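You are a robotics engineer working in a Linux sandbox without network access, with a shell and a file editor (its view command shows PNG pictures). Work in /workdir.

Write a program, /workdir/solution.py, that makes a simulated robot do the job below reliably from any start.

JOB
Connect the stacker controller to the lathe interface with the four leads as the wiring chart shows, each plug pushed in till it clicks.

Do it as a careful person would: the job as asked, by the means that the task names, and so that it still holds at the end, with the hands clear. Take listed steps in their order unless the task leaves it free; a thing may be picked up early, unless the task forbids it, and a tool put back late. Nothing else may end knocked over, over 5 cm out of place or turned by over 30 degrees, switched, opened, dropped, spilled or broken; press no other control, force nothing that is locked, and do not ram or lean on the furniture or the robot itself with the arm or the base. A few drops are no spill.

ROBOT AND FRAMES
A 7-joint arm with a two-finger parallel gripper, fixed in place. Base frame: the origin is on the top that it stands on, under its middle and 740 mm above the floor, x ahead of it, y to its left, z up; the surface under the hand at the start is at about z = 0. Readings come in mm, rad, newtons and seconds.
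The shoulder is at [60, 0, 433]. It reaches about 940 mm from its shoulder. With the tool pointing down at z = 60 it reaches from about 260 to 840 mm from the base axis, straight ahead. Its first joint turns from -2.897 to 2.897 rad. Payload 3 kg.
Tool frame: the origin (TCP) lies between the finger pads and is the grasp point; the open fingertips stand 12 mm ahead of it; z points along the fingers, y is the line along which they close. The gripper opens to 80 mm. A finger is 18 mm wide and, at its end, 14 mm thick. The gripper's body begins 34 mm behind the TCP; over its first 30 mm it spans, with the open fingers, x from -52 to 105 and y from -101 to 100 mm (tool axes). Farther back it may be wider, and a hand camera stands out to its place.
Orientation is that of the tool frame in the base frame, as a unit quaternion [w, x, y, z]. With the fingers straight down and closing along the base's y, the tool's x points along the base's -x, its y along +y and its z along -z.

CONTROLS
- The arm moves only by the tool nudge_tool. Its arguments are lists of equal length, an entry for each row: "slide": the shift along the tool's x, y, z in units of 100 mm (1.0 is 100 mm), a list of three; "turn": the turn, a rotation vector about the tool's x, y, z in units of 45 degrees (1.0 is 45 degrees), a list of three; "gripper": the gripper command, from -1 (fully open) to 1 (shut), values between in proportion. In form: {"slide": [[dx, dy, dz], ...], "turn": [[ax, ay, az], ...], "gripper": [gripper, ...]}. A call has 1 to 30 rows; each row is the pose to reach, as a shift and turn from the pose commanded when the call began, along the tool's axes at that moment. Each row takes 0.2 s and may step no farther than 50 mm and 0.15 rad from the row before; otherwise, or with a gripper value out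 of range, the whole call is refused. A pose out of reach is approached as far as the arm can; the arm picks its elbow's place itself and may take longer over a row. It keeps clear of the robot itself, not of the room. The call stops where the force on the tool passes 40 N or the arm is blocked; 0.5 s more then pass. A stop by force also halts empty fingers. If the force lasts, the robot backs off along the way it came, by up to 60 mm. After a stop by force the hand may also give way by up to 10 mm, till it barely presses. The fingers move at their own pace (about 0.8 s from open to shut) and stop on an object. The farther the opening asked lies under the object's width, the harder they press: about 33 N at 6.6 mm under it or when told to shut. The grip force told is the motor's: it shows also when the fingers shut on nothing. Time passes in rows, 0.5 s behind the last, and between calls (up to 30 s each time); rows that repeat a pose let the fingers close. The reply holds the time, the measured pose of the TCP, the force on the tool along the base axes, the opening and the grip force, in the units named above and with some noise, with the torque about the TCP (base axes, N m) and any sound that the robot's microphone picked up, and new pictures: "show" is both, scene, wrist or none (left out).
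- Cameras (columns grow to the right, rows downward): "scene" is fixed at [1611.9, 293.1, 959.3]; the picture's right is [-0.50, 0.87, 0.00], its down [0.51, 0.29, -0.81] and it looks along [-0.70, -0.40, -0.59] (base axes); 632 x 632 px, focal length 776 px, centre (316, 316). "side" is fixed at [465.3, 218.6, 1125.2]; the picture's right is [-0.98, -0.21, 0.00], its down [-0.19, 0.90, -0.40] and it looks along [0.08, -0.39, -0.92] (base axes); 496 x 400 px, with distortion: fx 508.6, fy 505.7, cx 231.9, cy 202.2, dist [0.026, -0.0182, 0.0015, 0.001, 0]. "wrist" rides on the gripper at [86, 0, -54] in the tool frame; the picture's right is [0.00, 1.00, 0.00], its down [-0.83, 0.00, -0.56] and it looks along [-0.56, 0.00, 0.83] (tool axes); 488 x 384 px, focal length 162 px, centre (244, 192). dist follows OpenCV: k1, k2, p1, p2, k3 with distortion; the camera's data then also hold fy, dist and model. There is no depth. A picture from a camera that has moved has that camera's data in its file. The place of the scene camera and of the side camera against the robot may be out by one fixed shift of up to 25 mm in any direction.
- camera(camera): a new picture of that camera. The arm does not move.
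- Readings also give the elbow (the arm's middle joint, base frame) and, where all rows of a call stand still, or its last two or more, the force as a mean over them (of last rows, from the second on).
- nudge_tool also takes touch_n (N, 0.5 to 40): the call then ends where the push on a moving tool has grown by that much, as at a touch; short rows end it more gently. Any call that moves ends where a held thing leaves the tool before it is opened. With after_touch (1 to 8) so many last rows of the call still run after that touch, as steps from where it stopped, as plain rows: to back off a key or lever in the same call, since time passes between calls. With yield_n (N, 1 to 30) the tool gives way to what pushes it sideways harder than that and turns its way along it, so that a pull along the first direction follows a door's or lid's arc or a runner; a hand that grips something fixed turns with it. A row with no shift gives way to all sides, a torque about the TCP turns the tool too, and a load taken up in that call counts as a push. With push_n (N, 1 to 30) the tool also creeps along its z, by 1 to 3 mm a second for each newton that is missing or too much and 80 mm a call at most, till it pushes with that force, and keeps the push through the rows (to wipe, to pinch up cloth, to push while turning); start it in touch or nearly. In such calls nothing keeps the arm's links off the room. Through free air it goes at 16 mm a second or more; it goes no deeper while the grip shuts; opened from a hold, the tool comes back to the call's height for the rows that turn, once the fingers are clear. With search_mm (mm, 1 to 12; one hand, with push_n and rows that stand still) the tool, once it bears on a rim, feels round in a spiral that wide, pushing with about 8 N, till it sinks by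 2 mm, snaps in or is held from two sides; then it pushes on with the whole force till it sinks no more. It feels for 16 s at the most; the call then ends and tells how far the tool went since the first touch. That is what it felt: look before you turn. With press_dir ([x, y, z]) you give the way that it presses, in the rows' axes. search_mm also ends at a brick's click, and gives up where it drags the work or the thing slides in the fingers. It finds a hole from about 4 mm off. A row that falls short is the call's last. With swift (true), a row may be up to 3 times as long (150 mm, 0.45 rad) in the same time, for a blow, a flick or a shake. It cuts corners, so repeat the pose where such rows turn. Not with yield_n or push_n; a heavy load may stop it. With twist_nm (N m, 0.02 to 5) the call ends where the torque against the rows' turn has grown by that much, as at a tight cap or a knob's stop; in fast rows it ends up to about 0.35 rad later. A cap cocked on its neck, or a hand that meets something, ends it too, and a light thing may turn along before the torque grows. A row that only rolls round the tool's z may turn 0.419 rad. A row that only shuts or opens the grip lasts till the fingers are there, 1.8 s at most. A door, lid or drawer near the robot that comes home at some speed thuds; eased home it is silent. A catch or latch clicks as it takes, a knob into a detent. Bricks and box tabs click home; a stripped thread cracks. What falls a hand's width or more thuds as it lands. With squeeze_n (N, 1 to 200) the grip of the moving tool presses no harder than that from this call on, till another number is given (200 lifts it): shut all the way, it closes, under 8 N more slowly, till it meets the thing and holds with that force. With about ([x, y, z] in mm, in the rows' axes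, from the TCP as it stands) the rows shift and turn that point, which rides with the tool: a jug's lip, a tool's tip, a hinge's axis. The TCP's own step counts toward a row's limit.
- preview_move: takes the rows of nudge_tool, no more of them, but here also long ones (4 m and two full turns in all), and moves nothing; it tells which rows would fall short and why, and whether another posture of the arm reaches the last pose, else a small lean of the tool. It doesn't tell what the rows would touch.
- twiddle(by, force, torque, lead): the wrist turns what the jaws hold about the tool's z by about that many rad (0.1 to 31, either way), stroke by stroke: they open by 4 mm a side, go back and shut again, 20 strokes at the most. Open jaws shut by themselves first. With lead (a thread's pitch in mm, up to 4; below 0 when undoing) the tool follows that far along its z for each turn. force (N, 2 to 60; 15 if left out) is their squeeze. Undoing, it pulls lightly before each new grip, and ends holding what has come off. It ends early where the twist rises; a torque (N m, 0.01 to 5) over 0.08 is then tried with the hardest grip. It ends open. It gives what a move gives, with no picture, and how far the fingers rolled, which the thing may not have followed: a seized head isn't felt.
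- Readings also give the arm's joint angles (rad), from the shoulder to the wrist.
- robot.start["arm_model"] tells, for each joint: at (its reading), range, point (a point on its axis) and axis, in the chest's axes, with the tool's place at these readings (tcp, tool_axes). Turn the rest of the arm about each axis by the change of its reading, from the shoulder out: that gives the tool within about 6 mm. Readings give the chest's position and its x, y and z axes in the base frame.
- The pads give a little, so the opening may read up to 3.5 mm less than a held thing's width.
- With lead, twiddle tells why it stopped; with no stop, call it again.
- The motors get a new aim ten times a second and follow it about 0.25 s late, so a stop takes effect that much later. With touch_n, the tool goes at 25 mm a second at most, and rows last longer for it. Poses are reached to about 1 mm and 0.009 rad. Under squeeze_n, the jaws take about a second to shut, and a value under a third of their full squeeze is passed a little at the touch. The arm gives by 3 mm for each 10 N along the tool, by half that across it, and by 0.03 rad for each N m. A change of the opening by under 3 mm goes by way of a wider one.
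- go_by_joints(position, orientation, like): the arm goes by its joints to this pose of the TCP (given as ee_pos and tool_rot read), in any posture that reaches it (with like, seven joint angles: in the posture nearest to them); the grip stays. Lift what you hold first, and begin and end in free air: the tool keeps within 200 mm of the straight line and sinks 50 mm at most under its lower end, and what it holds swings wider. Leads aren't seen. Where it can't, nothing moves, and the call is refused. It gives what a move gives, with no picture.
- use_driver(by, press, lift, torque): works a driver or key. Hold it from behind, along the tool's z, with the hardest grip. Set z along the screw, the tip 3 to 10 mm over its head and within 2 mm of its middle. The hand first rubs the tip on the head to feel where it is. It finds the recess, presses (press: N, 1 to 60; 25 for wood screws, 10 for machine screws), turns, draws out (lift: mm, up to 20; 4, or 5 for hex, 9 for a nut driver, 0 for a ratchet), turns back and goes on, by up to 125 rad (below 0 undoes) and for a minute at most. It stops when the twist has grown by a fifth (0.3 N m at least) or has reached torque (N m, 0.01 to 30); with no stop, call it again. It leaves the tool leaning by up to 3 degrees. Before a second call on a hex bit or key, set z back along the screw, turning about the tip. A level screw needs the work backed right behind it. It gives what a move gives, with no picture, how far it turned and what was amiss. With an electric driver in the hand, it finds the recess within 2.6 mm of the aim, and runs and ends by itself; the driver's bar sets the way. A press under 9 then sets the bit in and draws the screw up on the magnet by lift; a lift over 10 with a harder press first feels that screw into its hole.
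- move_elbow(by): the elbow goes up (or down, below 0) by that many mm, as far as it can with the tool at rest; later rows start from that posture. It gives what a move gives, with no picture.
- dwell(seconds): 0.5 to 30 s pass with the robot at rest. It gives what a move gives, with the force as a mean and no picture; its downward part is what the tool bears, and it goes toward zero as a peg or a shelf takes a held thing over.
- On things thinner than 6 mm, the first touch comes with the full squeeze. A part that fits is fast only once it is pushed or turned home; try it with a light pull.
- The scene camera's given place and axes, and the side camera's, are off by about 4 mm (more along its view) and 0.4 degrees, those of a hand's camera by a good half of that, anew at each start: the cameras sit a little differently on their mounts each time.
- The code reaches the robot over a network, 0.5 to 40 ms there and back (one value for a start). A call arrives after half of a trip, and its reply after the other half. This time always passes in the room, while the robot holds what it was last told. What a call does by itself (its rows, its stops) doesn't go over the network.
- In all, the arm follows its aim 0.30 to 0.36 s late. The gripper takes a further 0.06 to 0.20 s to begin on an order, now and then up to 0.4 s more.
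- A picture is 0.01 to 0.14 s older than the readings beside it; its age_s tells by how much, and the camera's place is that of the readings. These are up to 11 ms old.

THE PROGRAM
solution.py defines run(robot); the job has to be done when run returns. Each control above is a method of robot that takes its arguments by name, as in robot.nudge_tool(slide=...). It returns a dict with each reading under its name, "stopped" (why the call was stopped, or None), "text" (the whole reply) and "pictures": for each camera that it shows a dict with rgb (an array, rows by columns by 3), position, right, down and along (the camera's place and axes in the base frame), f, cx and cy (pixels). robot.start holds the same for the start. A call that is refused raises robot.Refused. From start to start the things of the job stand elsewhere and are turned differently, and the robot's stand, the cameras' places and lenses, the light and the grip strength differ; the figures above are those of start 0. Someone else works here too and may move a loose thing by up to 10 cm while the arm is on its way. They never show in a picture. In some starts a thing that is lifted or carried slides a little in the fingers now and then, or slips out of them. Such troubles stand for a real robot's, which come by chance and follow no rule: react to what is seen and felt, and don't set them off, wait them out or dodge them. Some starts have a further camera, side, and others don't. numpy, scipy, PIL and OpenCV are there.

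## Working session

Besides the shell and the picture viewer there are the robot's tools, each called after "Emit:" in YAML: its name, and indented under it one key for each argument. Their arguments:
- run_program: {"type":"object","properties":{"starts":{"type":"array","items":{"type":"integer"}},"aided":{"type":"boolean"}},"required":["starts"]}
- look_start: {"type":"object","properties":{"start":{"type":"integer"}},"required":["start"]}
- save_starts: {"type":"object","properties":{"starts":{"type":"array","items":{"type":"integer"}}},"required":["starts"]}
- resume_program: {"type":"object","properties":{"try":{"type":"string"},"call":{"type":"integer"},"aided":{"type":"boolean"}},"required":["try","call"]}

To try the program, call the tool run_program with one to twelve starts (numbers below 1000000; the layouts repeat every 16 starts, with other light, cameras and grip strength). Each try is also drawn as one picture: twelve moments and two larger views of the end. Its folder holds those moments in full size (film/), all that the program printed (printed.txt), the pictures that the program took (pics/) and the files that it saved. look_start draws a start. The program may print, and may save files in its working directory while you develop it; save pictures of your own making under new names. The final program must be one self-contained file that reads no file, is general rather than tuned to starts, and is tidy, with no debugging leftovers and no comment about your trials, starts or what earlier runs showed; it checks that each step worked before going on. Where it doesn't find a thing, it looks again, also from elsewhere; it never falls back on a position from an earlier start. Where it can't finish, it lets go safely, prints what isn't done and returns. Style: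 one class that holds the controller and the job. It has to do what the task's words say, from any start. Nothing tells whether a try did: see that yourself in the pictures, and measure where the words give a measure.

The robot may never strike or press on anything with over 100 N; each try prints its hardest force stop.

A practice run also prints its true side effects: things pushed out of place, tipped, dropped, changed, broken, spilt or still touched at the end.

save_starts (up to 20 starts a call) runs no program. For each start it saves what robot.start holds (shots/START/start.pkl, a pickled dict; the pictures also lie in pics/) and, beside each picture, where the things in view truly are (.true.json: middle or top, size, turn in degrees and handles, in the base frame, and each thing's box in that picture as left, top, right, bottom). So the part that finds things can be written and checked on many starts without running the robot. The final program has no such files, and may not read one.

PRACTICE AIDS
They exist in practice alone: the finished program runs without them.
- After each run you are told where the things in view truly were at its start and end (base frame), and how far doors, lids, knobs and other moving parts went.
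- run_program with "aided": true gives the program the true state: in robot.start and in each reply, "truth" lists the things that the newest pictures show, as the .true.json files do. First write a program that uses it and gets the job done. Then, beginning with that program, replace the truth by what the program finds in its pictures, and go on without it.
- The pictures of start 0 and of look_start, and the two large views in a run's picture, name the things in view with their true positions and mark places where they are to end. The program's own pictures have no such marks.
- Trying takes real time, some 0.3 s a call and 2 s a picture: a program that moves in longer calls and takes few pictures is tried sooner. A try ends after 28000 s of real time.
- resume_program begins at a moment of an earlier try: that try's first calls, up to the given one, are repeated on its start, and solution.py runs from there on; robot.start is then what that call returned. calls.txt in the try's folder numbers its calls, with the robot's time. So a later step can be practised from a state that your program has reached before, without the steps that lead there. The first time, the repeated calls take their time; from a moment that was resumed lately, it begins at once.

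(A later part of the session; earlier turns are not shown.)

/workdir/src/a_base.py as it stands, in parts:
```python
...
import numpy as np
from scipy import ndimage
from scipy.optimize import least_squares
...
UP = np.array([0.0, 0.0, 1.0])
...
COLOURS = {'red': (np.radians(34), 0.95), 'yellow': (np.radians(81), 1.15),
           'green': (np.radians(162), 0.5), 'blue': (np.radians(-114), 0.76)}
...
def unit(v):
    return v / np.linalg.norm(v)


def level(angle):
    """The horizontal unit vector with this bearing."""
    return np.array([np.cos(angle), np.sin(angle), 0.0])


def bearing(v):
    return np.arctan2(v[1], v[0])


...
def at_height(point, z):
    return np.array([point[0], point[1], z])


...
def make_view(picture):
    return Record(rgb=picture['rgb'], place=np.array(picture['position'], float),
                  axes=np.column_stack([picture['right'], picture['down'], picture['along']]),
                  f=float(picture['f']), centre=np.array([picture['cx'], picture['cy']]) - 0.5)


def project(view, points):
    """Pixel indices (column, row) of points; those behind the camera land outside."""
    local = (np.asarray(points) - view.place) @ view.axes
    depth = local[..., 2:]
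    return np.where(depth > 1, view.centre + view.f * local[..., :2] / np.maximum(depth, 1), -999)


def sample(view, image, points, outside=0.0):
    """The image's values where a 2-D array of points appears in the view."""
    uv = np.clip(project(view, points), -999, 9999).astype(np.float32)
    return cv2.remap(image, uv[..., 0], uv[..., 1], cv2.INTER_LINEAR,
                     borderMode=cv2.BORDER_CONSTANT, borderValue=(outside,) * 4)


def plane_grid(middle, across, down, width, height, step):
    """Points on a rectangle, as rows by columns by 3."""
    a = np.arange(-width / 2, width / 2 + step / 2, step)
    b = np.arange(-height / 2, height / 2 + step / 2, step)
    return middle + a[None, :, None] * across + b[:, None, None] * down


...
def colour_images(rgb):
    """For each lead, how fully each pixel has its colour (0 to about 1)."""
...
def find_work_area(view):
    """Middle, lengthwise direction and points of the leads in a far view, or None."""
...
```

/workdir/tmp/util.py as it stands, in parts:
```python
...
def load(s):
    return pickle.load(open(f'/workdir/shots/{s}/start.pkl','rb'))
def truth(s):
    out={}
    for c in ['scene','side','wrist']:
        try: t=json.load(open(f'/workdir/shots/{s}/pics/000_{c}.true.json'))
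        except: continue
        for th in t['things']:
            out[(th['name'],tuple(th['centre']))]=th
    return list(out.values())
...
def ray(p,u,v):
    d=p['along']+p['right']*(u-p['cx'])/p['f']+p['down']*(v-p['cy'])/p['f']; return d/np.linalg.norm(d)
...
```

View /workdir/tmp/m.png

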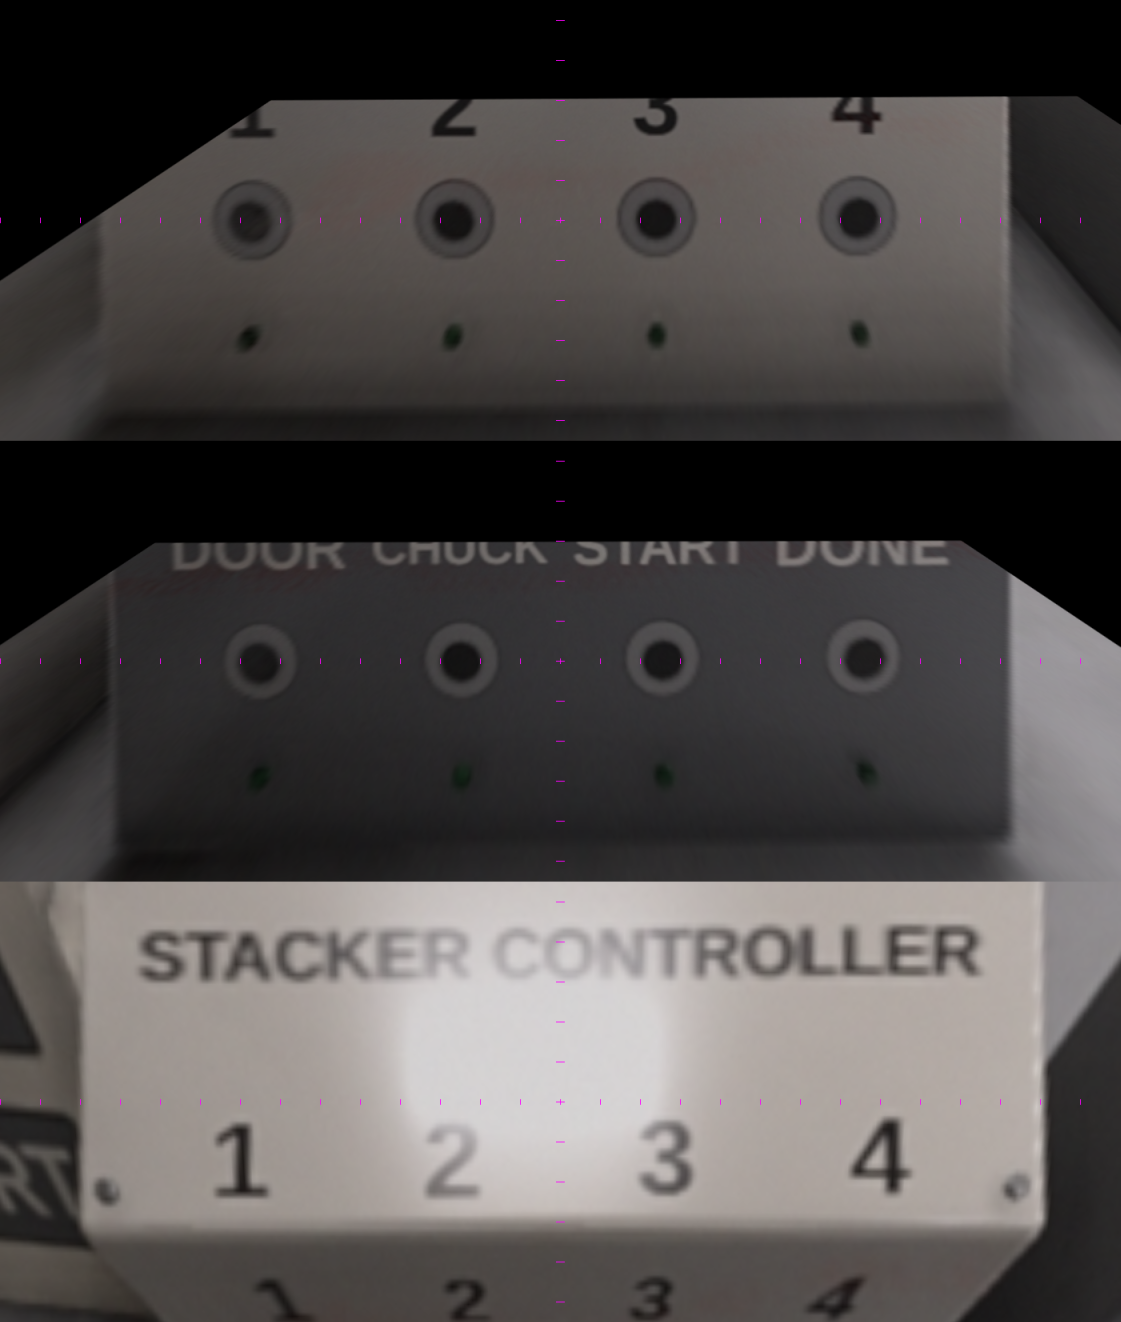

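```bash
cd /workdir; cat > src/b_box.py <<'E'


# ---------------------------------------------------------------- boxes and sockets

SOCKET_Z, SOCKET_PITCH = 50.0, 50.0
SOCKET_STEPS = np.arange(4) - 1.5
BOX_WIDTH, BOX_DEPTH, BOX_HEIGHT = 226.0, 100.0, 100.0


def log_grey(view):
    return np.log(view.rgb.astype(np.float32).mean(axis=2) + 10)


def box_across(box):
    """The direction in which someone facing the box reads."""
    return level(box.facing + np.pi / 2)


def sockets_of(box):
    return box.middle + SOCKET_STEPS[:, None] * box.pitch * box_across(box)


def socket_scores(view, points, across):
    """How much each point looks like a dark hole in a ring on an upright face."""
    grey = log_grey(view)

    def circle(radius):
        angles = np.arange(8) * np.pi / 4
        return np.sort([sample(view, grey, points + radius * (np.cos(a) * across + np.sin(a) * UP), np.nan)
                        for a in angles], axis=0)

    hole = circle(2.5).mean(axis=0)
    return np.clip(np.nan_to_num(np.minimum(circle(7.5)[1], circle(13.5)[3]) - hole), 0, 0.5)


def find_socket_rows(views, middle, facing):
    """Rows of four sockets on faces turned roughly this way, the clearest first."""
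    step, across = 1.5, level(facing + np.pi / 2)
    grid = plane_grid(at_height(middle, SOCKET_Z), across, level(facing), 960, 600, step)
    angles = np.radians(np.arange(-24, 25, 2))
    best = np.zeros((len(angles),) + grid.shape[:2], np.float32)
    for view in views:
        scores = cv2.dilate(socket_scores(view, grid, across), np.ones((3, 3)))
        for i, angle in enumerate(angles):
            shifts = np.outer(SOCKET_STEPS, [np.sin(angle), -np.cos(angle)]) * SOCKET_PITCH / step
            four = np.sort([ndimage.shift(scores, s.round(), order=0) for s in shifts], axis=0)
            best[i] = np.maximum(best[i], np.sqrt(four[0] * four.mean(axis=0)))
    rows = []
    for _ in range(2):
        i, r, c = np.unravel_index(best.argmax(), best.shape)
        if best[i, r, c] < 0.1:
            break
        rows.append(Record(middle=grid[r, c].copy(), facing=facing + angles[i], pitch=SOCKET_PITCH,
                           score=best[i, r, c]))
        best[:, np.linalg.norm(grid - grid[r, c], axis=2) < BOX_WIDTH - 10] = 0
    return rows


def locate_socket(view, guess, across, reach):
    """The pixel of the socket's middle within reach of the guess, or None."""
    step, half = 0.4, 12.0
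    grid = plane_grid(guess, across, -UP, 2 * (half + reach), 2 * (half + reach), step)
    patch = sample(view, log_grey(view), grid, np.nan)
    if np.isnan(patch).any():
        return None
    radius = np.linalg.norm(plane_grid(0 * UP, across, UP, 2 * half, 2 * half, step), axis=2)
    hole, ring = np.clip(5.4 - radius, 0, 1), np.clip(radius - 5.4, 0, 1) * np.clip(9 - radius, 0, 1)
    kernel = (ring / ring.sum() - hole / hole.sum()).astype(np.float32)
    contrast = ndimage.gaussian_filter(cv2.matchTemplate(patch, kernel, cv2.TM_CCORR), 1)
    r, c = np.unravel_index(contrast.argmax(), contrast.shape)
    if contrast[r, c] < 0.2 or not (0 < r < len(contrast) - 1 and 0 < c < len(contrast) - 1):
        return None

    def peak(a, b, d):
        return (a - d) / (2 * (a - 2 * b + d))

    right = (c + peak(*contrast[r, c - 1:c + 2])) * step - reach
    down = (r + peak(*contrast[r - 1:r + 2, c])) * step - reach
    return project(view, guess + right * across - down * UP)


def remounted(view, mount):
    """The view with the camera shifted and turned, in its own axes, by the mount's error."""
    return Record(**{**vars(view), 'place': view.place + view.axes @ mount[:3],
                     'axes': view.axes @ Rotation.from_rotvec(mount[3:]).as_matrix()})


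def fit_boxes(views, boxes):
    """Fits the boxes' places and the hand camera's mount to the sockets seen in these views."""
    def unpack(x):
        return x[:6], [Record(middle=b[:3], facing=b[3], pitch=b[4]) for b in x[6:].reshape(-1, 5)]

    def misses(x):
        mount, fitted = unpack(x)
        cameras = [remounted(view, mount) for view in views]
        holes = [sockets_of(box) for box in fitted]
        off = [(project(cameras[v], holes[b][k]) - pixel) / 0.3 for v, b, k, pixel in seen]
        priors = [mount[:3] / 5, mount[3:] / 0.008, [(box.middle[2] - SOCKET_Z) / 0.5 for box in fitted],
                  [(box.pitch - SOCKET_PITCH) / 0.2 for box in fitted]]
        return np.concatenate(off + priors)

    x = np.concatenate([np.zeros(6)] + [[*box.middle, box.facing, box.pitch] for box in boxes])
    for reach in (14.0, 6.0, 3.2):
        mount, fitted = unpack(x)
        seen = []
        for v, view in enumerate(views):
            camera = remounted(view, mount)
            for b, box in enumerate(fitted):
                for k, hole in enumerate(sockets_of(box)):
                    sight = camera.place - hole
                    if np.linalg.norm(sight) < 260 and unit(sight) @ level(box.facing) > 0.4:
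                        pixel = locate_socket(camera, hole, box_across(box), reach)
                        if pixel is not None:
                            seen.append((v, b, k, pixel))
        if any(sum(s[1] == b for s in seen) < 6 for b in range(len(boxes))):
            return None
        x = least_squares(misses, x, loss='soft_l1', x_scale='jac').x
    mount, fitted = unpack(x)
    spread = np.median(np.linalg.norm(misses(x)[:2 * len(seen)].reshape(-1, 2), axis=1)) * 0.3
    return Record(mount=mount, boxes=fitted, spread=spread, count=len(seen))
E
cat > tmp/t_box.py <<'E'
import sys,pickle,time; sys.path[:0]=['tmp']
from util import load
exec(open('src/a_base.py').read()+open('src/b_box.py').read())
np.set_printoptions(suppress=True,precision=2,linewidth=200)
for s in (0,1,7,8,10,13):
    P=pickle.load(open(f'runs/007_start{s}/pics.pkl','rb')); V=[make_view(p['pictures']['wrist']) for p in P]
    w=find_work_area(V[0]); n=np.cross(UP,w.along)
    for idx in ([0],[5,6],[1,2]):
        t=time.time(); rows=find_socket_rows([V[i] for i in idx],w.middle-n*150,bearing(n))
        print(s,idx,[(r.middle[:2].round(),round(np.degrees(r.facing)),round(float(r.score),2)) for r in rows],round(time.time()-t,1))
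    t=time.time(); f=fit_boxes(V,rows)
    if f: print('   fit',f.mount[:3],np.degrees(f.mount[3:]),round(f.spread,2),f.count,[(b.middle,round(np.degrees(b.facing),1),round(b.pitch,2)) for b in f.boxes],round(time.time()-t,1))
E
python3 tmp/t_box.py | sed 's/array//g; s/np.float64//g'
```

```text
0 [0] [(([ 580., -349.]), 91, 0.49), (([ 309., -350.]), 91, 0.21)] 0.9
0 [5, 6] [(([ 311., -349.]), 89, 0.5), (([ 583., -349.]), 89, 0.5)] 1.6
0 [1, 2] [(([ 582., -349.]), 89, 0.5), (([ 311., -351.]), 91, 0.41)] 1.9
   fit [-4.43 -0.06 -0.97] [ 0.01 -0.28  0.19] 0.08 21 [(([ 585.13, -349.36,   49.99]), (89.9), (50.03)), (([ 315.16, -349.19,   50.05]), (89.9), (49.97))] 0.5
1 [0] [(([400., 527.]), -180, 0.45), (([400., 264.]), -180, 0.35)] 0.9
1 [5, 6] [(([398., 534.]), -182, 0.5), (([399., 262.]), -182, 0.49)] 1.8
1 [1, 2] [(([402., 529.]), -180, 0.5), (([402., 263.]), -180, 0.43)] 1.6
   fit [-1.58  1.85 -7.46] [ 0.03 -0.16 -0.15] 0.14 17 [(([401.13, 535.16,  49.94]), (-180.1), (50.08)), (([401.07, 265.06,  50.18]), (-180.0), (49.98))] 0.3
7 [0] [(([ 538., -251.]), 89, 0.38), (([ 808., -349.]), 109, 0.14)] 0.8
7 [5, 6] [(([ 538., -253.]), 89, 0.5), (([ 268., -251.]), 89, 0.41)] 1.5
7 [1, 2] [(([ 538., -251.]), 89, 0.44), (([ 267., -251.]), 89, 0.25)] 1.5
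8 [0] [(([ 539., -353.]), 88, 0.46), (([ 266., -352.]), 88, 0.27)] 0.8
8 [5, 6] [(([ 539., -354.]), 88, 0.5), (([ 269., -353.]), 88, 0.5)] 1.5
8 [1, 2] [(([ 539., -353.]), 88, 0.5), (([ 267., -353.]), 88, 0.5)] 1.5
   fit [2.57 1.32 2.52] [-0.09 -0.07 -0.03] 0.08 25 [(([ 534.49, -349.25,   50.17]), (89.9), (50.0)), (([ 264.49, -349.16,   50.14]), (89.9), (50.03))] 0.4
10 [0] [(([ 307., -593.]), 43, 0.5), (([ 114., -401.]), 45, 0.38)] 0.7
10 [5, 6] [(([ 307., -593.]), 43, 0.5), (([ 113., -402.]), 45, 0.5)] 1.5
10 [1, 2] [(([ 306., -592.]), 43, 0.5), (([ 114., -401.]), 45, 0.5)] 1.5
13 [0] [(([ 587., -353.]), 90, 0.3), (([ 883., -426.]), 92, 0.11)] 0.8
13 [5, 6] [(([ 587., -351.]), 88, 0.42), (([ 317., -352.]), 90, 0.22)] 1.4
13 [1, 2] [(([ 587., -353.]), 90, 0.49), (([ 317., -352.]), 90, 0.24)] 1.5
```

```bash
cd /workdir; grep -l chart shots/*/pics/*.true.json | head; python3 - <<'E'
import sys,json,glob; sys.path[:0]=['tmp']
from util import *
for f in glob.glob('shots/*/pics/*.true.json'):
    for t in json.load(open(f))['things']:
        if 'chart' in t['name']: print(f,t)
d=load(13); a=d['pictures']['scene']['rgb'][250:450,80:280]; d=load(12); b=d['pictures']['scene']['rgb'][220:470,0:250]
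d=load(0); c=d['pictures']['side']['rgb'][0:160,20:220]
cv2.imwrite('tmp/m.png',np.hstack([cv2.resize(x,None,fx=640/x.shape[0],fy=640/x.shape[0],interpolation=cv2.INTER_CUBIC) for x in (a,b)])[:,:,::-1])
E
```

```text
(no output)
```

View /workdir/tmp/m.png

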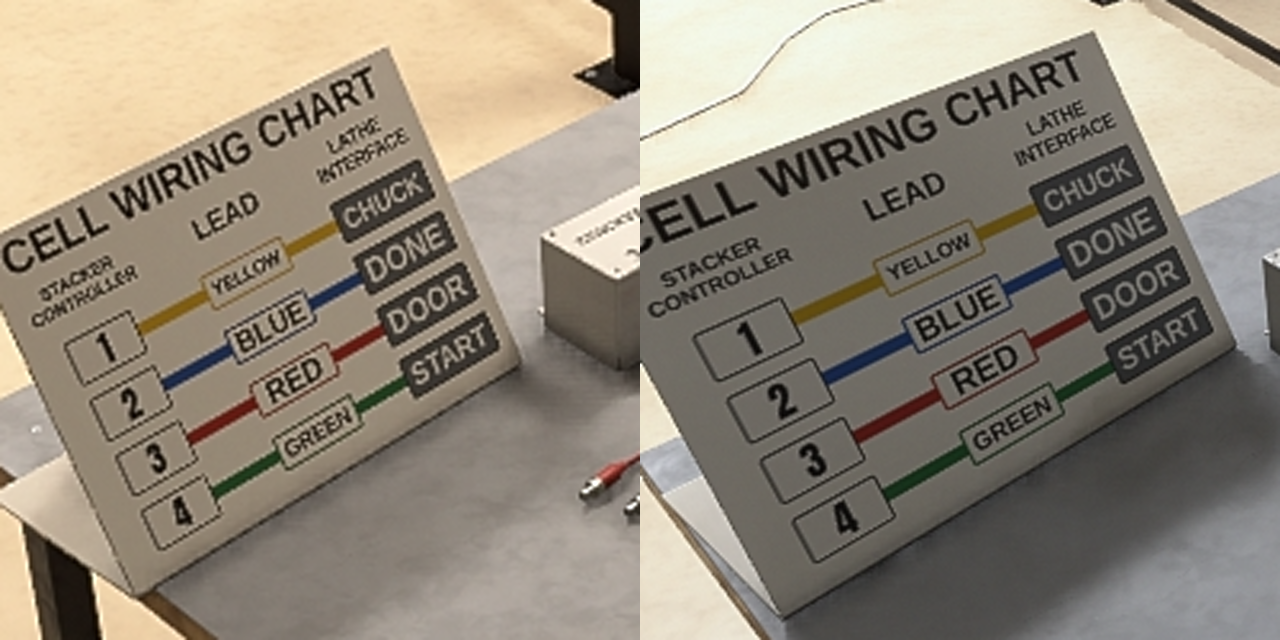

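```bash
cd /workdir; python3 - <<'E'
import sys,json,glob; sys.path[:0]=['tmp']
from util import *
exec(open('src/a_base.py').read()+open('src/b_box.py').read())
np.set_printoptions(suppress=True,precision=1)
def hit(p,u,v,z):
    d=ray(p,u,v); return p['position']+d*(z-p['position'][2])/d[2]
p=load(13)['pictures']['scene']; k=200/640
bl,br,tr=hit(p,80+132*k,250+597*k,0),hit(p,80+521*k,250+366*k,0),hit(p,80+387*k,250+46*k,266)
print(bl,br,tr,np.linalg.norm(bl-br),tr-br,hit(p,80+1*k,250+505*k,0))
p=load(12)['pictures']['scene']; k=250/640
bl,br,tr=hit(p,142*k,220+617*k,0),hit(p,597*k,220+347*k,0),hit(p,454*k,220+32*k,266)
print(bl,br,tr,np.linalg.norm(bl-br),tr-br)
ex=unit(br-bl); n=np.cross(ex,UP); e=tr-br; e-=ex*(e@ex); print(np.linalg.norm(e),np.degrees(np.arccos(unit(e)[2])))
v=make_view(p); g=plane_grid((bl+br)/2+e/2,ex,-unit(e),440,320,.5)
m=sample(v,v.rgb,g); m=cv2.convertScaleAbs(m,alpha=1.7)
for i in range(0,881,40): cv2.line(m,(i,630),(i,641),(255,0,255),1)
for j in range(0,641,40): cv2.line(m,(0,j),(10,j),(255,0,255),1)
cv2.imwrite('tmp/m.png',m[:,:,::-1])
E
```

```text
[1192.5 -401.6    0. ] [ 778.7 -421.     0. ] [ 790.4 -560.9  266. ] 414.2669950315522 [  11.7 -139.9  266. ] [1202.  -572.1    0. ]
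[1140.5 -426.7    0. ] [ 727.8 -453.     0. ] [ 747.6 -582.9  266. ] 413.5435235852273 [  19.9 -129.9  266. ]
296.4457863005249 26.194949016319583
```

View /workdir/tmp/m.png

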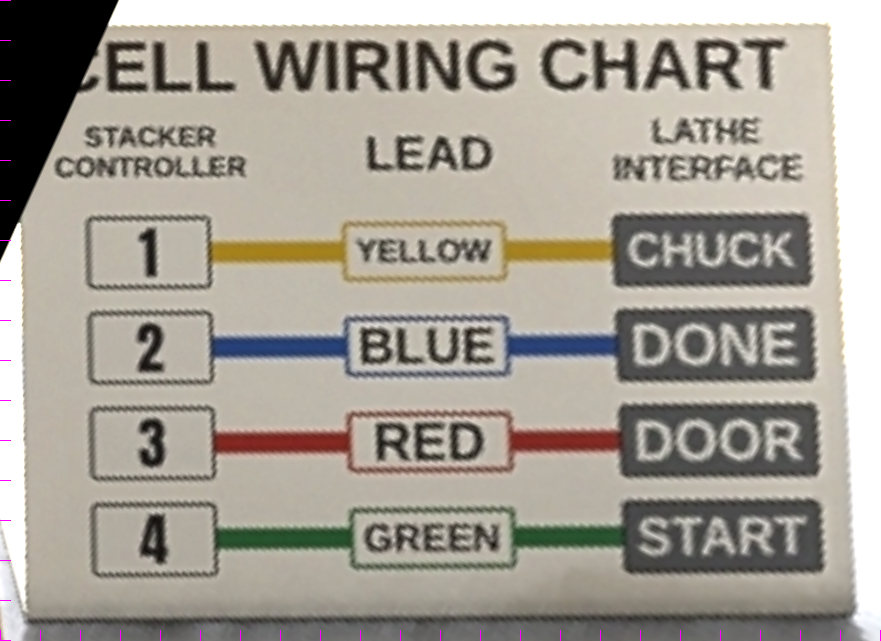

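```bash
cd /workdir; sed -i 's/^from scipy import ndimage$/from scipy import ndimage, sparse/' src/a_base.py
cat > src/c_chart.py <<'E'


# ---------------------------------------------------------------- the wiring chart

CHART_WIDTH, CHART_LENGTH, CHART_LEAN = 420.0, 297.0, np.radians(26)
CHART_ROWS = (184.0, 136.0, 88.0, 40.0)
CHART_BARS = (-102.0, -78.0, -54.0, 46.0, 64.0, 82.0)
CHART_GAPS = (-122.0, -24.0, 14.0, 104.0)
CHART_WORD = 143.0
LABEL_RISE = 27.0


def chart_axes(facing):
    """The directions to the right and up along the leaning card."""
    return level(facing + np.pi / 2), UP * np.cos(CHART_LEAN) - level(facing) * np.sin(CHART_LEAN)


def find_chart(view, near, facing):
    """The foot and bearing of a card with four coloured bars, or None."""
    colour = np.minimum(np.max(list(colour_images(view.rgb).values()), axis=0) / 0.7, 1)

    def search(middle, size, step, angles, image):
        feet = plane_grid(middle, level(0), level(np.pi / 2), size, size, step)
        best = Record(score=-1)
        for angle in angles:
            right, up = chart_axes(angle)

            def mean(places, heights):
                return np.mean([sample(view, image, feet + a * right + b * up)
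                                for a in places for b in heights], axis=0)

            rows = [mean(CHART_BARS, [b]) - mean(CHART_GAPS, [b]) - mean((-78, 64), (b - 16, b + 16))
                    for b in CHART_ROWS]
            scores = (np.min(rows, axis=0) + np.mean(rows, axis=0)) / 2
            if scores.max() > best.score:
                best = Record(score=scores.max(), facing=angle, foot=feet.reshape(-1, 3)[scores.argmax()])
        return best

    rough = search(at_height(near, 0), 1300, 8, facing + np.radians(np.arange(-40, 41, 5)),
                   cv2.GaussianBlur(colour, (0, 0), 1))
    chart = search(rough.foot, 50, 1.5, rough.facing + np.radians(np.arange(-5, 5.1, 0.5)), colour)
    return chart if chart.score > 0.4 else None


def word_picture(patch):
    """Light writing on a dark ground, cut to its outline and brought to one size."""
    if np.isnan(patch).any():
        return None
    ink = cv2.morphologyEx(cv2.GaussianBlur(patch, (0, 0), 1), cv2.MORPH_TOPHAT, np.ones((25, 25)))

    def extent(profile, share):
        inked = np.flatnonzero(profile > profile.min() + share * np.ptp(profile))
        return slice(inked[0], inked[-1] + 1)

    rows = extent(ink.mean(axis=1), 0.4)
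    word = cv2.resize(ink[rows, extent(ink[rows].mean(axis=0), 0.25)], (72, 20), interpolation=cv2.INTER_AREA)
    word = cv2.GaussianBlur(word, (0, 0), 1.3) - cv2.GaussianBlur(word, (0, 0), 6)
    return unit(word - word.mean())


def word_likeness(first, second):
    if first is None or second is None:
        return 0.0
    return float(cv2.matchTemplate(np.pad(first, ((1, 1), (3, 3))), second, cv2.TM_CCORR).max())


def socket_words(view, box):
    """The word above each socket of the box."""
    grey = np.exp(log_grey(view))
    return [word_picture(sample(view, grey, plane_grid(hole + LABEL_RISE * UP, box_across(box), -UP,
                                                       49, 20, 0.25), np.nan))
            for hole in sockets_of(box)]


def chart_rows(view, chart):
    """For each row of the chart, how strongly its bar has each colour, and its word."""
    right, up = chart_axes(chart.facing)
    images, grey = colour_images(view.rgb), np.exp(log_grey(view))
    colours, words = [], []
    for b in CHART_ROWS:
        bar = np.array([[chart.foot + a * right + b * up for a in CHART_BARS]])
        colours.append([sample(view, image, bar).mean() for image in images.values()])
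        plate = plane_grid(chart.foot + CHART_WORD * right + b * up, right, -up, 90, 28, 0.45)
        words.append(word_picture(sample(view, grey, plate, np.nan)))
    return np.array(colours), words


def best_pairing(scores):
    """The column for each row that gives the highest sum, and its lead over the next best."""
    ranked = sorted(permutations(range(4)), key=lambda order: -scores[range(4), order].sum())
    return ranked[0], scores[range(4), ranked[0]].sum() - scores[range(4), ranked[1]].sum()
E
cat > src/d_leads.py <<'E'


# ---------------------------------------------------------------- plugs and leads

# Places along a plug, counted from where its cable enters.
TAPER_END, COLOUR_END, COLLAR_END, PLUG_LENGTH = 10.0, 32.0, 41.0, 53.0
PLUG_RADIUS, TAIL_RADIUS, CABLE_RADIUS = 7.0, 3.3, 2.25
CABLE_LENGTH = 520.0
MAP_STEP = 2.0


def plug_radius(along):
    return np.interp(along, [0, TAPER_END], [TAIL_RADIUS, PLUG_RADIUS])


def plug_template(angle):
    """Weights that give about 1 on a plug's coloured part lying at this angle in a map."""
    grid = plane_grid(0 * UP, level(0), level(np.pi / 2), 64, 64, MAP_STEP)
    along, aside = grid @ level(angle) + 18, np.abs(grid @ level(angle + np.pi / 2))
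    edge = aside - plug_radius(along)
    parts = [(1.0, (along > 3) & (along < 31) & (edge < -0.5)),
             (-0.6, (along > -8) & (along < 31) & (edge > 3) & (aside < 15)),
             (-0.6, (along > 36) & (along < 48) & (aside < 8)),
             (0.25, (along > -12) & (along < 0) & (aside < 3))]
    return sum(weight * part / part.sum() for weight, part in parts).astype(np.float32)


PLUG_ANGLES = np.radians(np.arange(0, 360, 7.5))
PLUG_TEMPLATES = [plug_template(angle) for angle in PLUG_ANGLES]


def find_plugs(top, grid):
    """Plugs in one colour's map of the table, as rear end, direction and score."""
    top = np.minimum(top / 0.75, 1)
    thick = cv2.GaussianBlur(top, (0, 0), 4.5 / MAP_STEP)
    padded = np.pad(top, 24)
    turn = bearing(grid[0, 1] - grid[0, 0])
    plugs = []
    for _ in range(8):
        r, c = np.unravel_index(thick.argmax(), thick.shape)
        if thick[r, c] < 0.45:
            break
        scores = np.array([cv2.matchTemplate(padded[r:r + 49, c:c + 49], template, cv2.TM_CCORR)
                           for template in PLUG_TEMPLATES])
        i, dr, dc = np.unravel_index(scores.argmax(), scores.shape)
        middle = grid[np.clip(r + dr - 8, 0, len(grid) - 1), np.clip(c + dc - 8, 0, grid.shape[1] - 1)]
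        axis = level(PLUG_ANGLES[i] + turn)
        if scores.max() > 0.62:
            plugs.append(Record(rear=middle - 18 * axis, axis=axis, score=scores.max()))
        cv2.circle(thick, (int(c), int(r)), int(18 / MAP_STEP), 0, -1)
    return plugs


def plug_middle(plug):
    return plug.rear + 18 * plug.axis


def distinct(plugs):
    """The plugs without second sightings of the same one, the clearest first."""
    kept = []
    for plug in sorted(plugs, key=lambda p: -p.score):
        if all(np.linalg.norm(plug_middle(plug) - plug_middle(other)) > 24 for other in kept):
            kept.append(plug)
    return kept


def outline_points(plug, eye):
    """Points on the outline of a plug's coloured part as seen from the eye, and their outward steps."""
    sight = eye - plug_middle(plug)
    toward = unit(sight - (sight @ plug.axis) * plug.axis)
    aside = np.cross(plug.axis, toward)
    along = np.r_[2.5:8.6:1.5, 12:29.1:1.5]
    sides = [(plug.rear + s * plug.axis + sign * plug_radius(s) * aside, sign * aside)
             for s in along for sign in (1, -1)]
    front = [(plug.rear + COLOUR_END * plug.axis + PLUG_RADIUS * (np.cos(a) * toward + np.sin(a) * aside),
              plug.axis) for a in np.radians(np.linspace(-50, 50, 11))]
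    return np.array(sides + front).transpose(1, 0, 2)


def tint_image(view, colour):
    """The colour's share of each pixel, in proportion to how much of the pixel it covers."""
    rgb = view.rgb.astype(np.float32)
    hue = COLOURS[colour][0]
    return (0.866 * (rgb[..., 0] - rgb[..., 1]) * np.cos(hue)
            + ((rgb[..., 0] + rgb[..., 1]) / 2 - rgb[..., 2]) * np.sin(hue)).astype(np.float32)


def fit_plug(views, colour, guess, slack):
    """Fits a plug to its colour's outline. Slack holds how far it may be from the guess:
    along, aside and up in mm, and in yaw and pitch. Returns None where the outline isn't there."""
    aside = unit(np.cross(UP, guess.axis))
    frame = np.array([guess.axis, aside, np.cross(guess.axis, aside)])
    tints = [tint_image(view, colour) for view in views]

    def moved(x):
        axis = unit(np.array([1, x[3], x[4]]) @ frame)
        return Record(rear=plug_middle(guess) + x[:3] @ frame - 18 * axis, axis=axis)

    def edges(view, tint, plug, reach):
        points, steps = outline_points(plug, view.place)
        offsets = np.arange(-reach, reach + 0.01, 0.1)
        profile = sample(view, tint, points[:, None] + offsets[:, None] * steps[:, None])
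        fall = -ndimage.gaussian_filter1d(profile, 5, axis=1, order=1, mode='nearest')
        index = fall.argmax(axis=1)
        good = (fall.max(axis=1) > max(0.25 * np.median(fall.max(axis=1)), 0.2)) & (abs(offsets[index]) < reach - 0.5)
        pixels = project(view, points + offsets[index, None] * steps)
        normals = project(view, points + steps) - project(view, points)
        return pixels, normals / np.linalg.norm(normals, axis=1, keepdims=True) * good[:, None]

    def misses(x):
        off = [((project(view, outline_points(moved(x), view.place)[0]) - pixels) * normals).sum(axis=1) / 0.4
               for view, (pixels, normals) in zip(views, seen)]
        return np.concatenate(off + [x / np.asarray(slack)])

    x = np.zeros(5)
    for reach in (6.0, 4.0, 2.5):
        seen = [edges(view, tint, moved(x), reach) for view, tint in zip(views, tints)]
        x = least_squares(misses, x, loss='cauchy', x_scale=slack).x
    agrees = (np.abs(misses(x)[:-5]) < 2.5) & np.concatenate([normals.any(axis=1) for _, normals in seen])
    plug = moved(x)
    plug.score = agrees.mean()
    return plug if plug.score > 0.55 else None


def trace_cable(top, grid, start, end):
    """The cable's line in its colour's map from start to end, or as far as it shows with no end."""
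    rows, columns = top.shape
    cost = 1 / (0.02 + np.minimum(cv2.GaussianBlur(top, (0, 0), 0.8) / 0.45, 1) ** 2)
    cost, index = cost.ravel(), np.arange(top.size).reshape(rows, columns)
    pairs = [(index[:, :-1], index[:, 1:], 1), (index[:-1], index[1:], 1),
             (index[:-1, :-1], index[1:, 1:], 1.41), (index[:-1, 1:], index[1:, :-1], 1.41)]
    a, b = (np.concatenate([pair[i].ravel() for pair in pairs]) for i in (0, 1))
    length = np.concatenate([np.full(pair[0].size, pair[2]) for pair in pairs])
    graph = sparse.csr_matrix(((cost[a] + cost[b]) / 2 * length, (a, b)), shape=(top.size,) * 2)
    points = grid.reshape(-1, 3)

    def nearest(point):
        return np.linalg.norm(points[:, :2] - point[:2], axis=1).argmin()

    total, before = sparse.csgraph.dijkstra(graph, False, nearest(start), return_predecessors=True)
    if end is None:
        away = np.linalg.norm(points - start, axis=1)
        node = np.where(top.ravel() > 0.3, away - 0.1 * MAP_STEP * total, -np.inf).argmax()
    else:
        node = nearest(end)
    path = []
    while node >= 0:
        path.append(points[node])
        node = before[node]
    return ndimage.gaussian_filter1d(np.array(path[::-1]), 2, axis=0, mode='nearest')


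def resample(line, count):
    run = np.r_[0, np.cumsum(np.linalg.norm(np.diff(line, axis=0), axis=1))]
    return np.column_stack([np.interp(np.linspace(0, run[-1], count), run, c) for c in line.T])
E
cat > tmp/env.py <<'E'
import sys,pickle,time,glob,json,re; sys.path[:0]=['/workdir/tmp']
from util import load,truth,pk
exec(''.join(open(f).read() for f in sorted(glob.glob('/workdir/src/[a-z]_*.py'))))
np.set_printoptions(suppress=True,precision=2,linewidth=200,legacy='1.25')
E
cat > tmp/t_leads.py <<'E'
exec(open('tmp/env.py').read())
outs=[]
for s in (0,1,7,8,10,13):
    P=pickle.load(open(f'runs/007_start{s}/pics.pkl','rb')); V=[make_view(p['pictures']['wrist']) for p in P]
    w=find_work_area(V[0]); n=np.cross(UP,w.along)
    grid=plane_grid(w.middle+7*UP,w.along,n,1100,500,MAP_STEP); t=time.time()
    tops=[{c:sample(v,im,grid) for c,im in colour_images(v.rgb).items()} for v in (V[0],V[5],V[6])]
    T=[x for x in truth(s) if 'plug' in x['name']]; vis=sample(V[0],V[0].rgb,grid); line=f'{s} '
    for c in COLOURS:
        pl=distinct([p for tp in tops for p in find_plugs(tp[c],grid)])
        for p in pl:
            m=p.rear+26.5*p.axis
            e=min(np.linalg.norm(m-x['centre']) for x in T if x['name'].startswith(c))
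            line+=f' {c[0]}:{p.score:.2f}/{e:.0f}'
        px=lambda q:(int(((q-grid[0,0])@w.along)/2),int(((q-grid[0,0])@n)/2))
        pl=[p for p in pl if min(np.linalg.norm(p.rear+26.5*p.axis-x['centre']) for x in T if x['name'].startswith(c))<20]
        L=trace_cable(np.max([tp[c] for tp in tops],0),grid,pl[0].rear,pl[1].rear if len(pl)>1 else None)
        line+=f' L{np.linalg.norm(np.diff(L,axis=0),axis=1).sum():.0f} |'
        for q in resample(L,27): cv2.circle(vis,px(q),1,(255,255,255),-1)
        for p in pl: cv2.arrowedLine(vis,px(p.rear),px(p.rear+53*p.axis),(255,0,255),1)
    print(line,round(time.time()-t,1)); outs.append(vis[::-1])
cv2.imwrite('tmp/m.png',np.vstack([np.hstack(outs[:2]),np.hstack(outs[2:4]),np.hstack(outs[4:])])[:,:,::-1])
E
python3 tmp/t_leads.py
cat > tmp/t_chart.py <<'E'
exec(open('tmp/env.py').read())
P=pickle.load(open(f'runs/007_start0/pics.pkl','rb')); V=[make_view(p['pictures']['wrist']) for p in P]
f=fit_boxes(V,find_socket_rows([V[5],V[6]],np.array([450,-330,0.]),np.pi/2)); lathe=min(f.boxes,key=lambda b:b.middle[0])
labels=socket_words(remounted(V[6],f.mount),lathe)
for s in range(16):
    v=make_view(load(s)['pictures']['scene']); w=find_work_area(v); n=np.cross(UP,w.along); t=time.time()
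    c=find_chart(v,w.middle-200*n,bearing(n))
    if c is None: print(s,None); continue
    cols,words=chart_rows(v,c)
    S=np.array([[word_likeness(a,b) for b in labels] for a in words])
    print(s,c.foot.round(),round(np.degrees(c.facing)),round(float(c.score),2),best_pairing(cols),best_pairing(S),S.max(1),round(time.time()-t,1))
E
python3 tmp/t_chart.py
```

```text
0  r:1.22/4 r:1.13/11 L525 | y:1.12/2 y:1.12/15 L532 | g:1.20/3 g:1.16/391 g:1.16/365 g:1.15/10 L526 | b:1.18/15 b:1.16/4 b:0.71/185 b:0.65/231 b:0.65/39 b:0.62/205 L527 | 1.2
1  r:1.19/5 r:1.16/4 r:0.90/32 L516 | y:1.17/6 y:1.10/3 y:0.66/50 L515 | g:1.17/11 g:1.12/3 g:0.91/353 L510 | b:1.19/12 b:1.15/4 b:0.70/207 b:0.69/65 b:0.66/250 b:0.63/117 L505 | 1.2
7  r:1.18/10 r:1.17/7 L533 | y:1.20/11 y:1.11/3 L531 | g:1.18/9 g:1.17/458 g:1.15/425 g:1.14/6 g:1.12/357 g:0.90/329 L533 | b:1.19/2 b:1.15/7 b:0.67/47 L523 | 1.2
8  r:1.19/8 r:1.13/7 r:0.68/114 r:0.63/229 L533 | y:1.11/8 y:1.08/4 y:0.64/34 L526 | g:1.19/11 g:1.15/321 g:1.14/6 g:1.10/363 g:0.70/33 L535 | b:1.20/2 b:1.17/7 b:0.70/235 b:0.70/36 b:0.66/282 b:0.65/170 L527 | 1.2
10  r:1.21/5 r:1.20/6 r:0.73/37 r:0.65/63 L526 | y:1.19/4 y:1.12/6 y:0.67/22 L519 | g:1.22/5 g:1.20/5 g:0.73/39 L528 | b:1.20/1 b:1.18/5 b:0.75/276 b:0.70/166 L519 | 1.2
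13  r:1.20/9 r:1.10/4 L528 | y:1.14/7 y:1.09/6 L530 | g:1.17/9 g:1.12/3 g:0.75/32 L529 | b:1.20/10 b:1.15/2 L527 | 0.9
0 [ 940. -410.    0.] 82 0.96 ((1, 3, 0, 2), 2.0649796) ((1, 3, 0, 2), 0.11604686826467514) [0.06 0.21 0.35 0.52] 1.2
1 [445. 911.   0.] -189 0.97 ((1, 3, 0, 2), 2.0817962) ((1, 3, 0, 2), 0.618012934923172) [0.77 0.75 0.67 0.61] 1.2
2 [ 842. -483.    0.] 92 0.96 ((1, 3, 0, 2), 1.9843736) ((1, 3, 0, 2), 0.3203153423964977) [0.32 0.47 0.72 0.65] 1.2
3 [ 870. -477.    0.] 94 0.97 ((1, 3, 0, 2), 2.0796003) ((1, 3, 0, 2), 0.6528476178646088) [0.8  0.75 0.71 0.64] 1.2
4 [ 840. -521.    0.] 93 0.97 ((1, 3, 0, 2), 2.0925283) ((1, 3, 0, 2), 0.5818208456039429) [0.71 0.65 0.6  0.37] 1.1
5 [ 960. -375.    0.] 100 0.96 ((1, 3, 0, 2), 2.0174472) ((1, 3, 0, 2), 0.34855644404888153) [0.28 0.43 0.65 0.61] 1.2
6 [ 936. -359.    0.] 93 0.96 ((1, 3, 0, 2), 2.0977335) ((1, 3, 0, 2), 0.6390623152256012) [0.79 0.76 0.68 0.63] 1.2
7 [ 884. -334.    0.] 99 0.95 ((1, 3, 0, 2), 2.0805593) ((1, 3, 0, 2), 0.45713667571544647) [0.29 0.68 0.58 0.58] 1.2
8 [ 901. -392.    0.] 85 0.95 ((1, 3, 0, 2), 2.0881379) ((1, 3, 0, 2), 0.6014093458652496) [0.77 0.74 0.65 0.62] 1.1
9 [ 900. -481.    0.] 95 0.95 ((1, 3, 0, 2), 2.117011) ((1, 3, 0, 2), 0.6188155114650726) [0.77 0.73 0.65 0.63] 1.2
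10 [ 520. -879.    0.] 48 0.95 ((1, 3, 0, 2), 1.9448018) ((1, 3, 0, 2), 0.26857808232307434) [0.31 0.43 0.58 0.57] 1.2
11 [1050. -295.    0.] 98 0.96 ((1, 3, 0, 2), 1.9884396) ((1, 3, 0, 2), 0.38796938955783844) [0.74 0.68 0.24 0.47] 1.2
12 [ 934. -441.    0.] 95 0.95 ((1, 3, 0, 2), 1.8749883) ((1, 3, 0, 2), 0.6224625408649445) [0.76 0.72 0.64 0.6 ] 1.2
13 [ 985. -412.    0.] 93 0.91 ((1, 3, 0, 2), 1.9025869) ((1, 3, 0, 2), 0.6627605259418488) [0.53 0.78 0.74 0.63] 1.2
14 [981. 352.   0.] 130 0.97 ((1, 3, 0, 2), 2.0835571) ((1, 3, 0, 2), 0.6182530224323273) [0.71 0.72 0.65 0.59] 1.1
15 [938. 424.   0.] 141 0.96 ((1, 3, 0, 2), 2.0065155) ((1, 3, 0, 2), 0.5849934816360474) [0.73 0.7  0.6  0.59] 1.1
```

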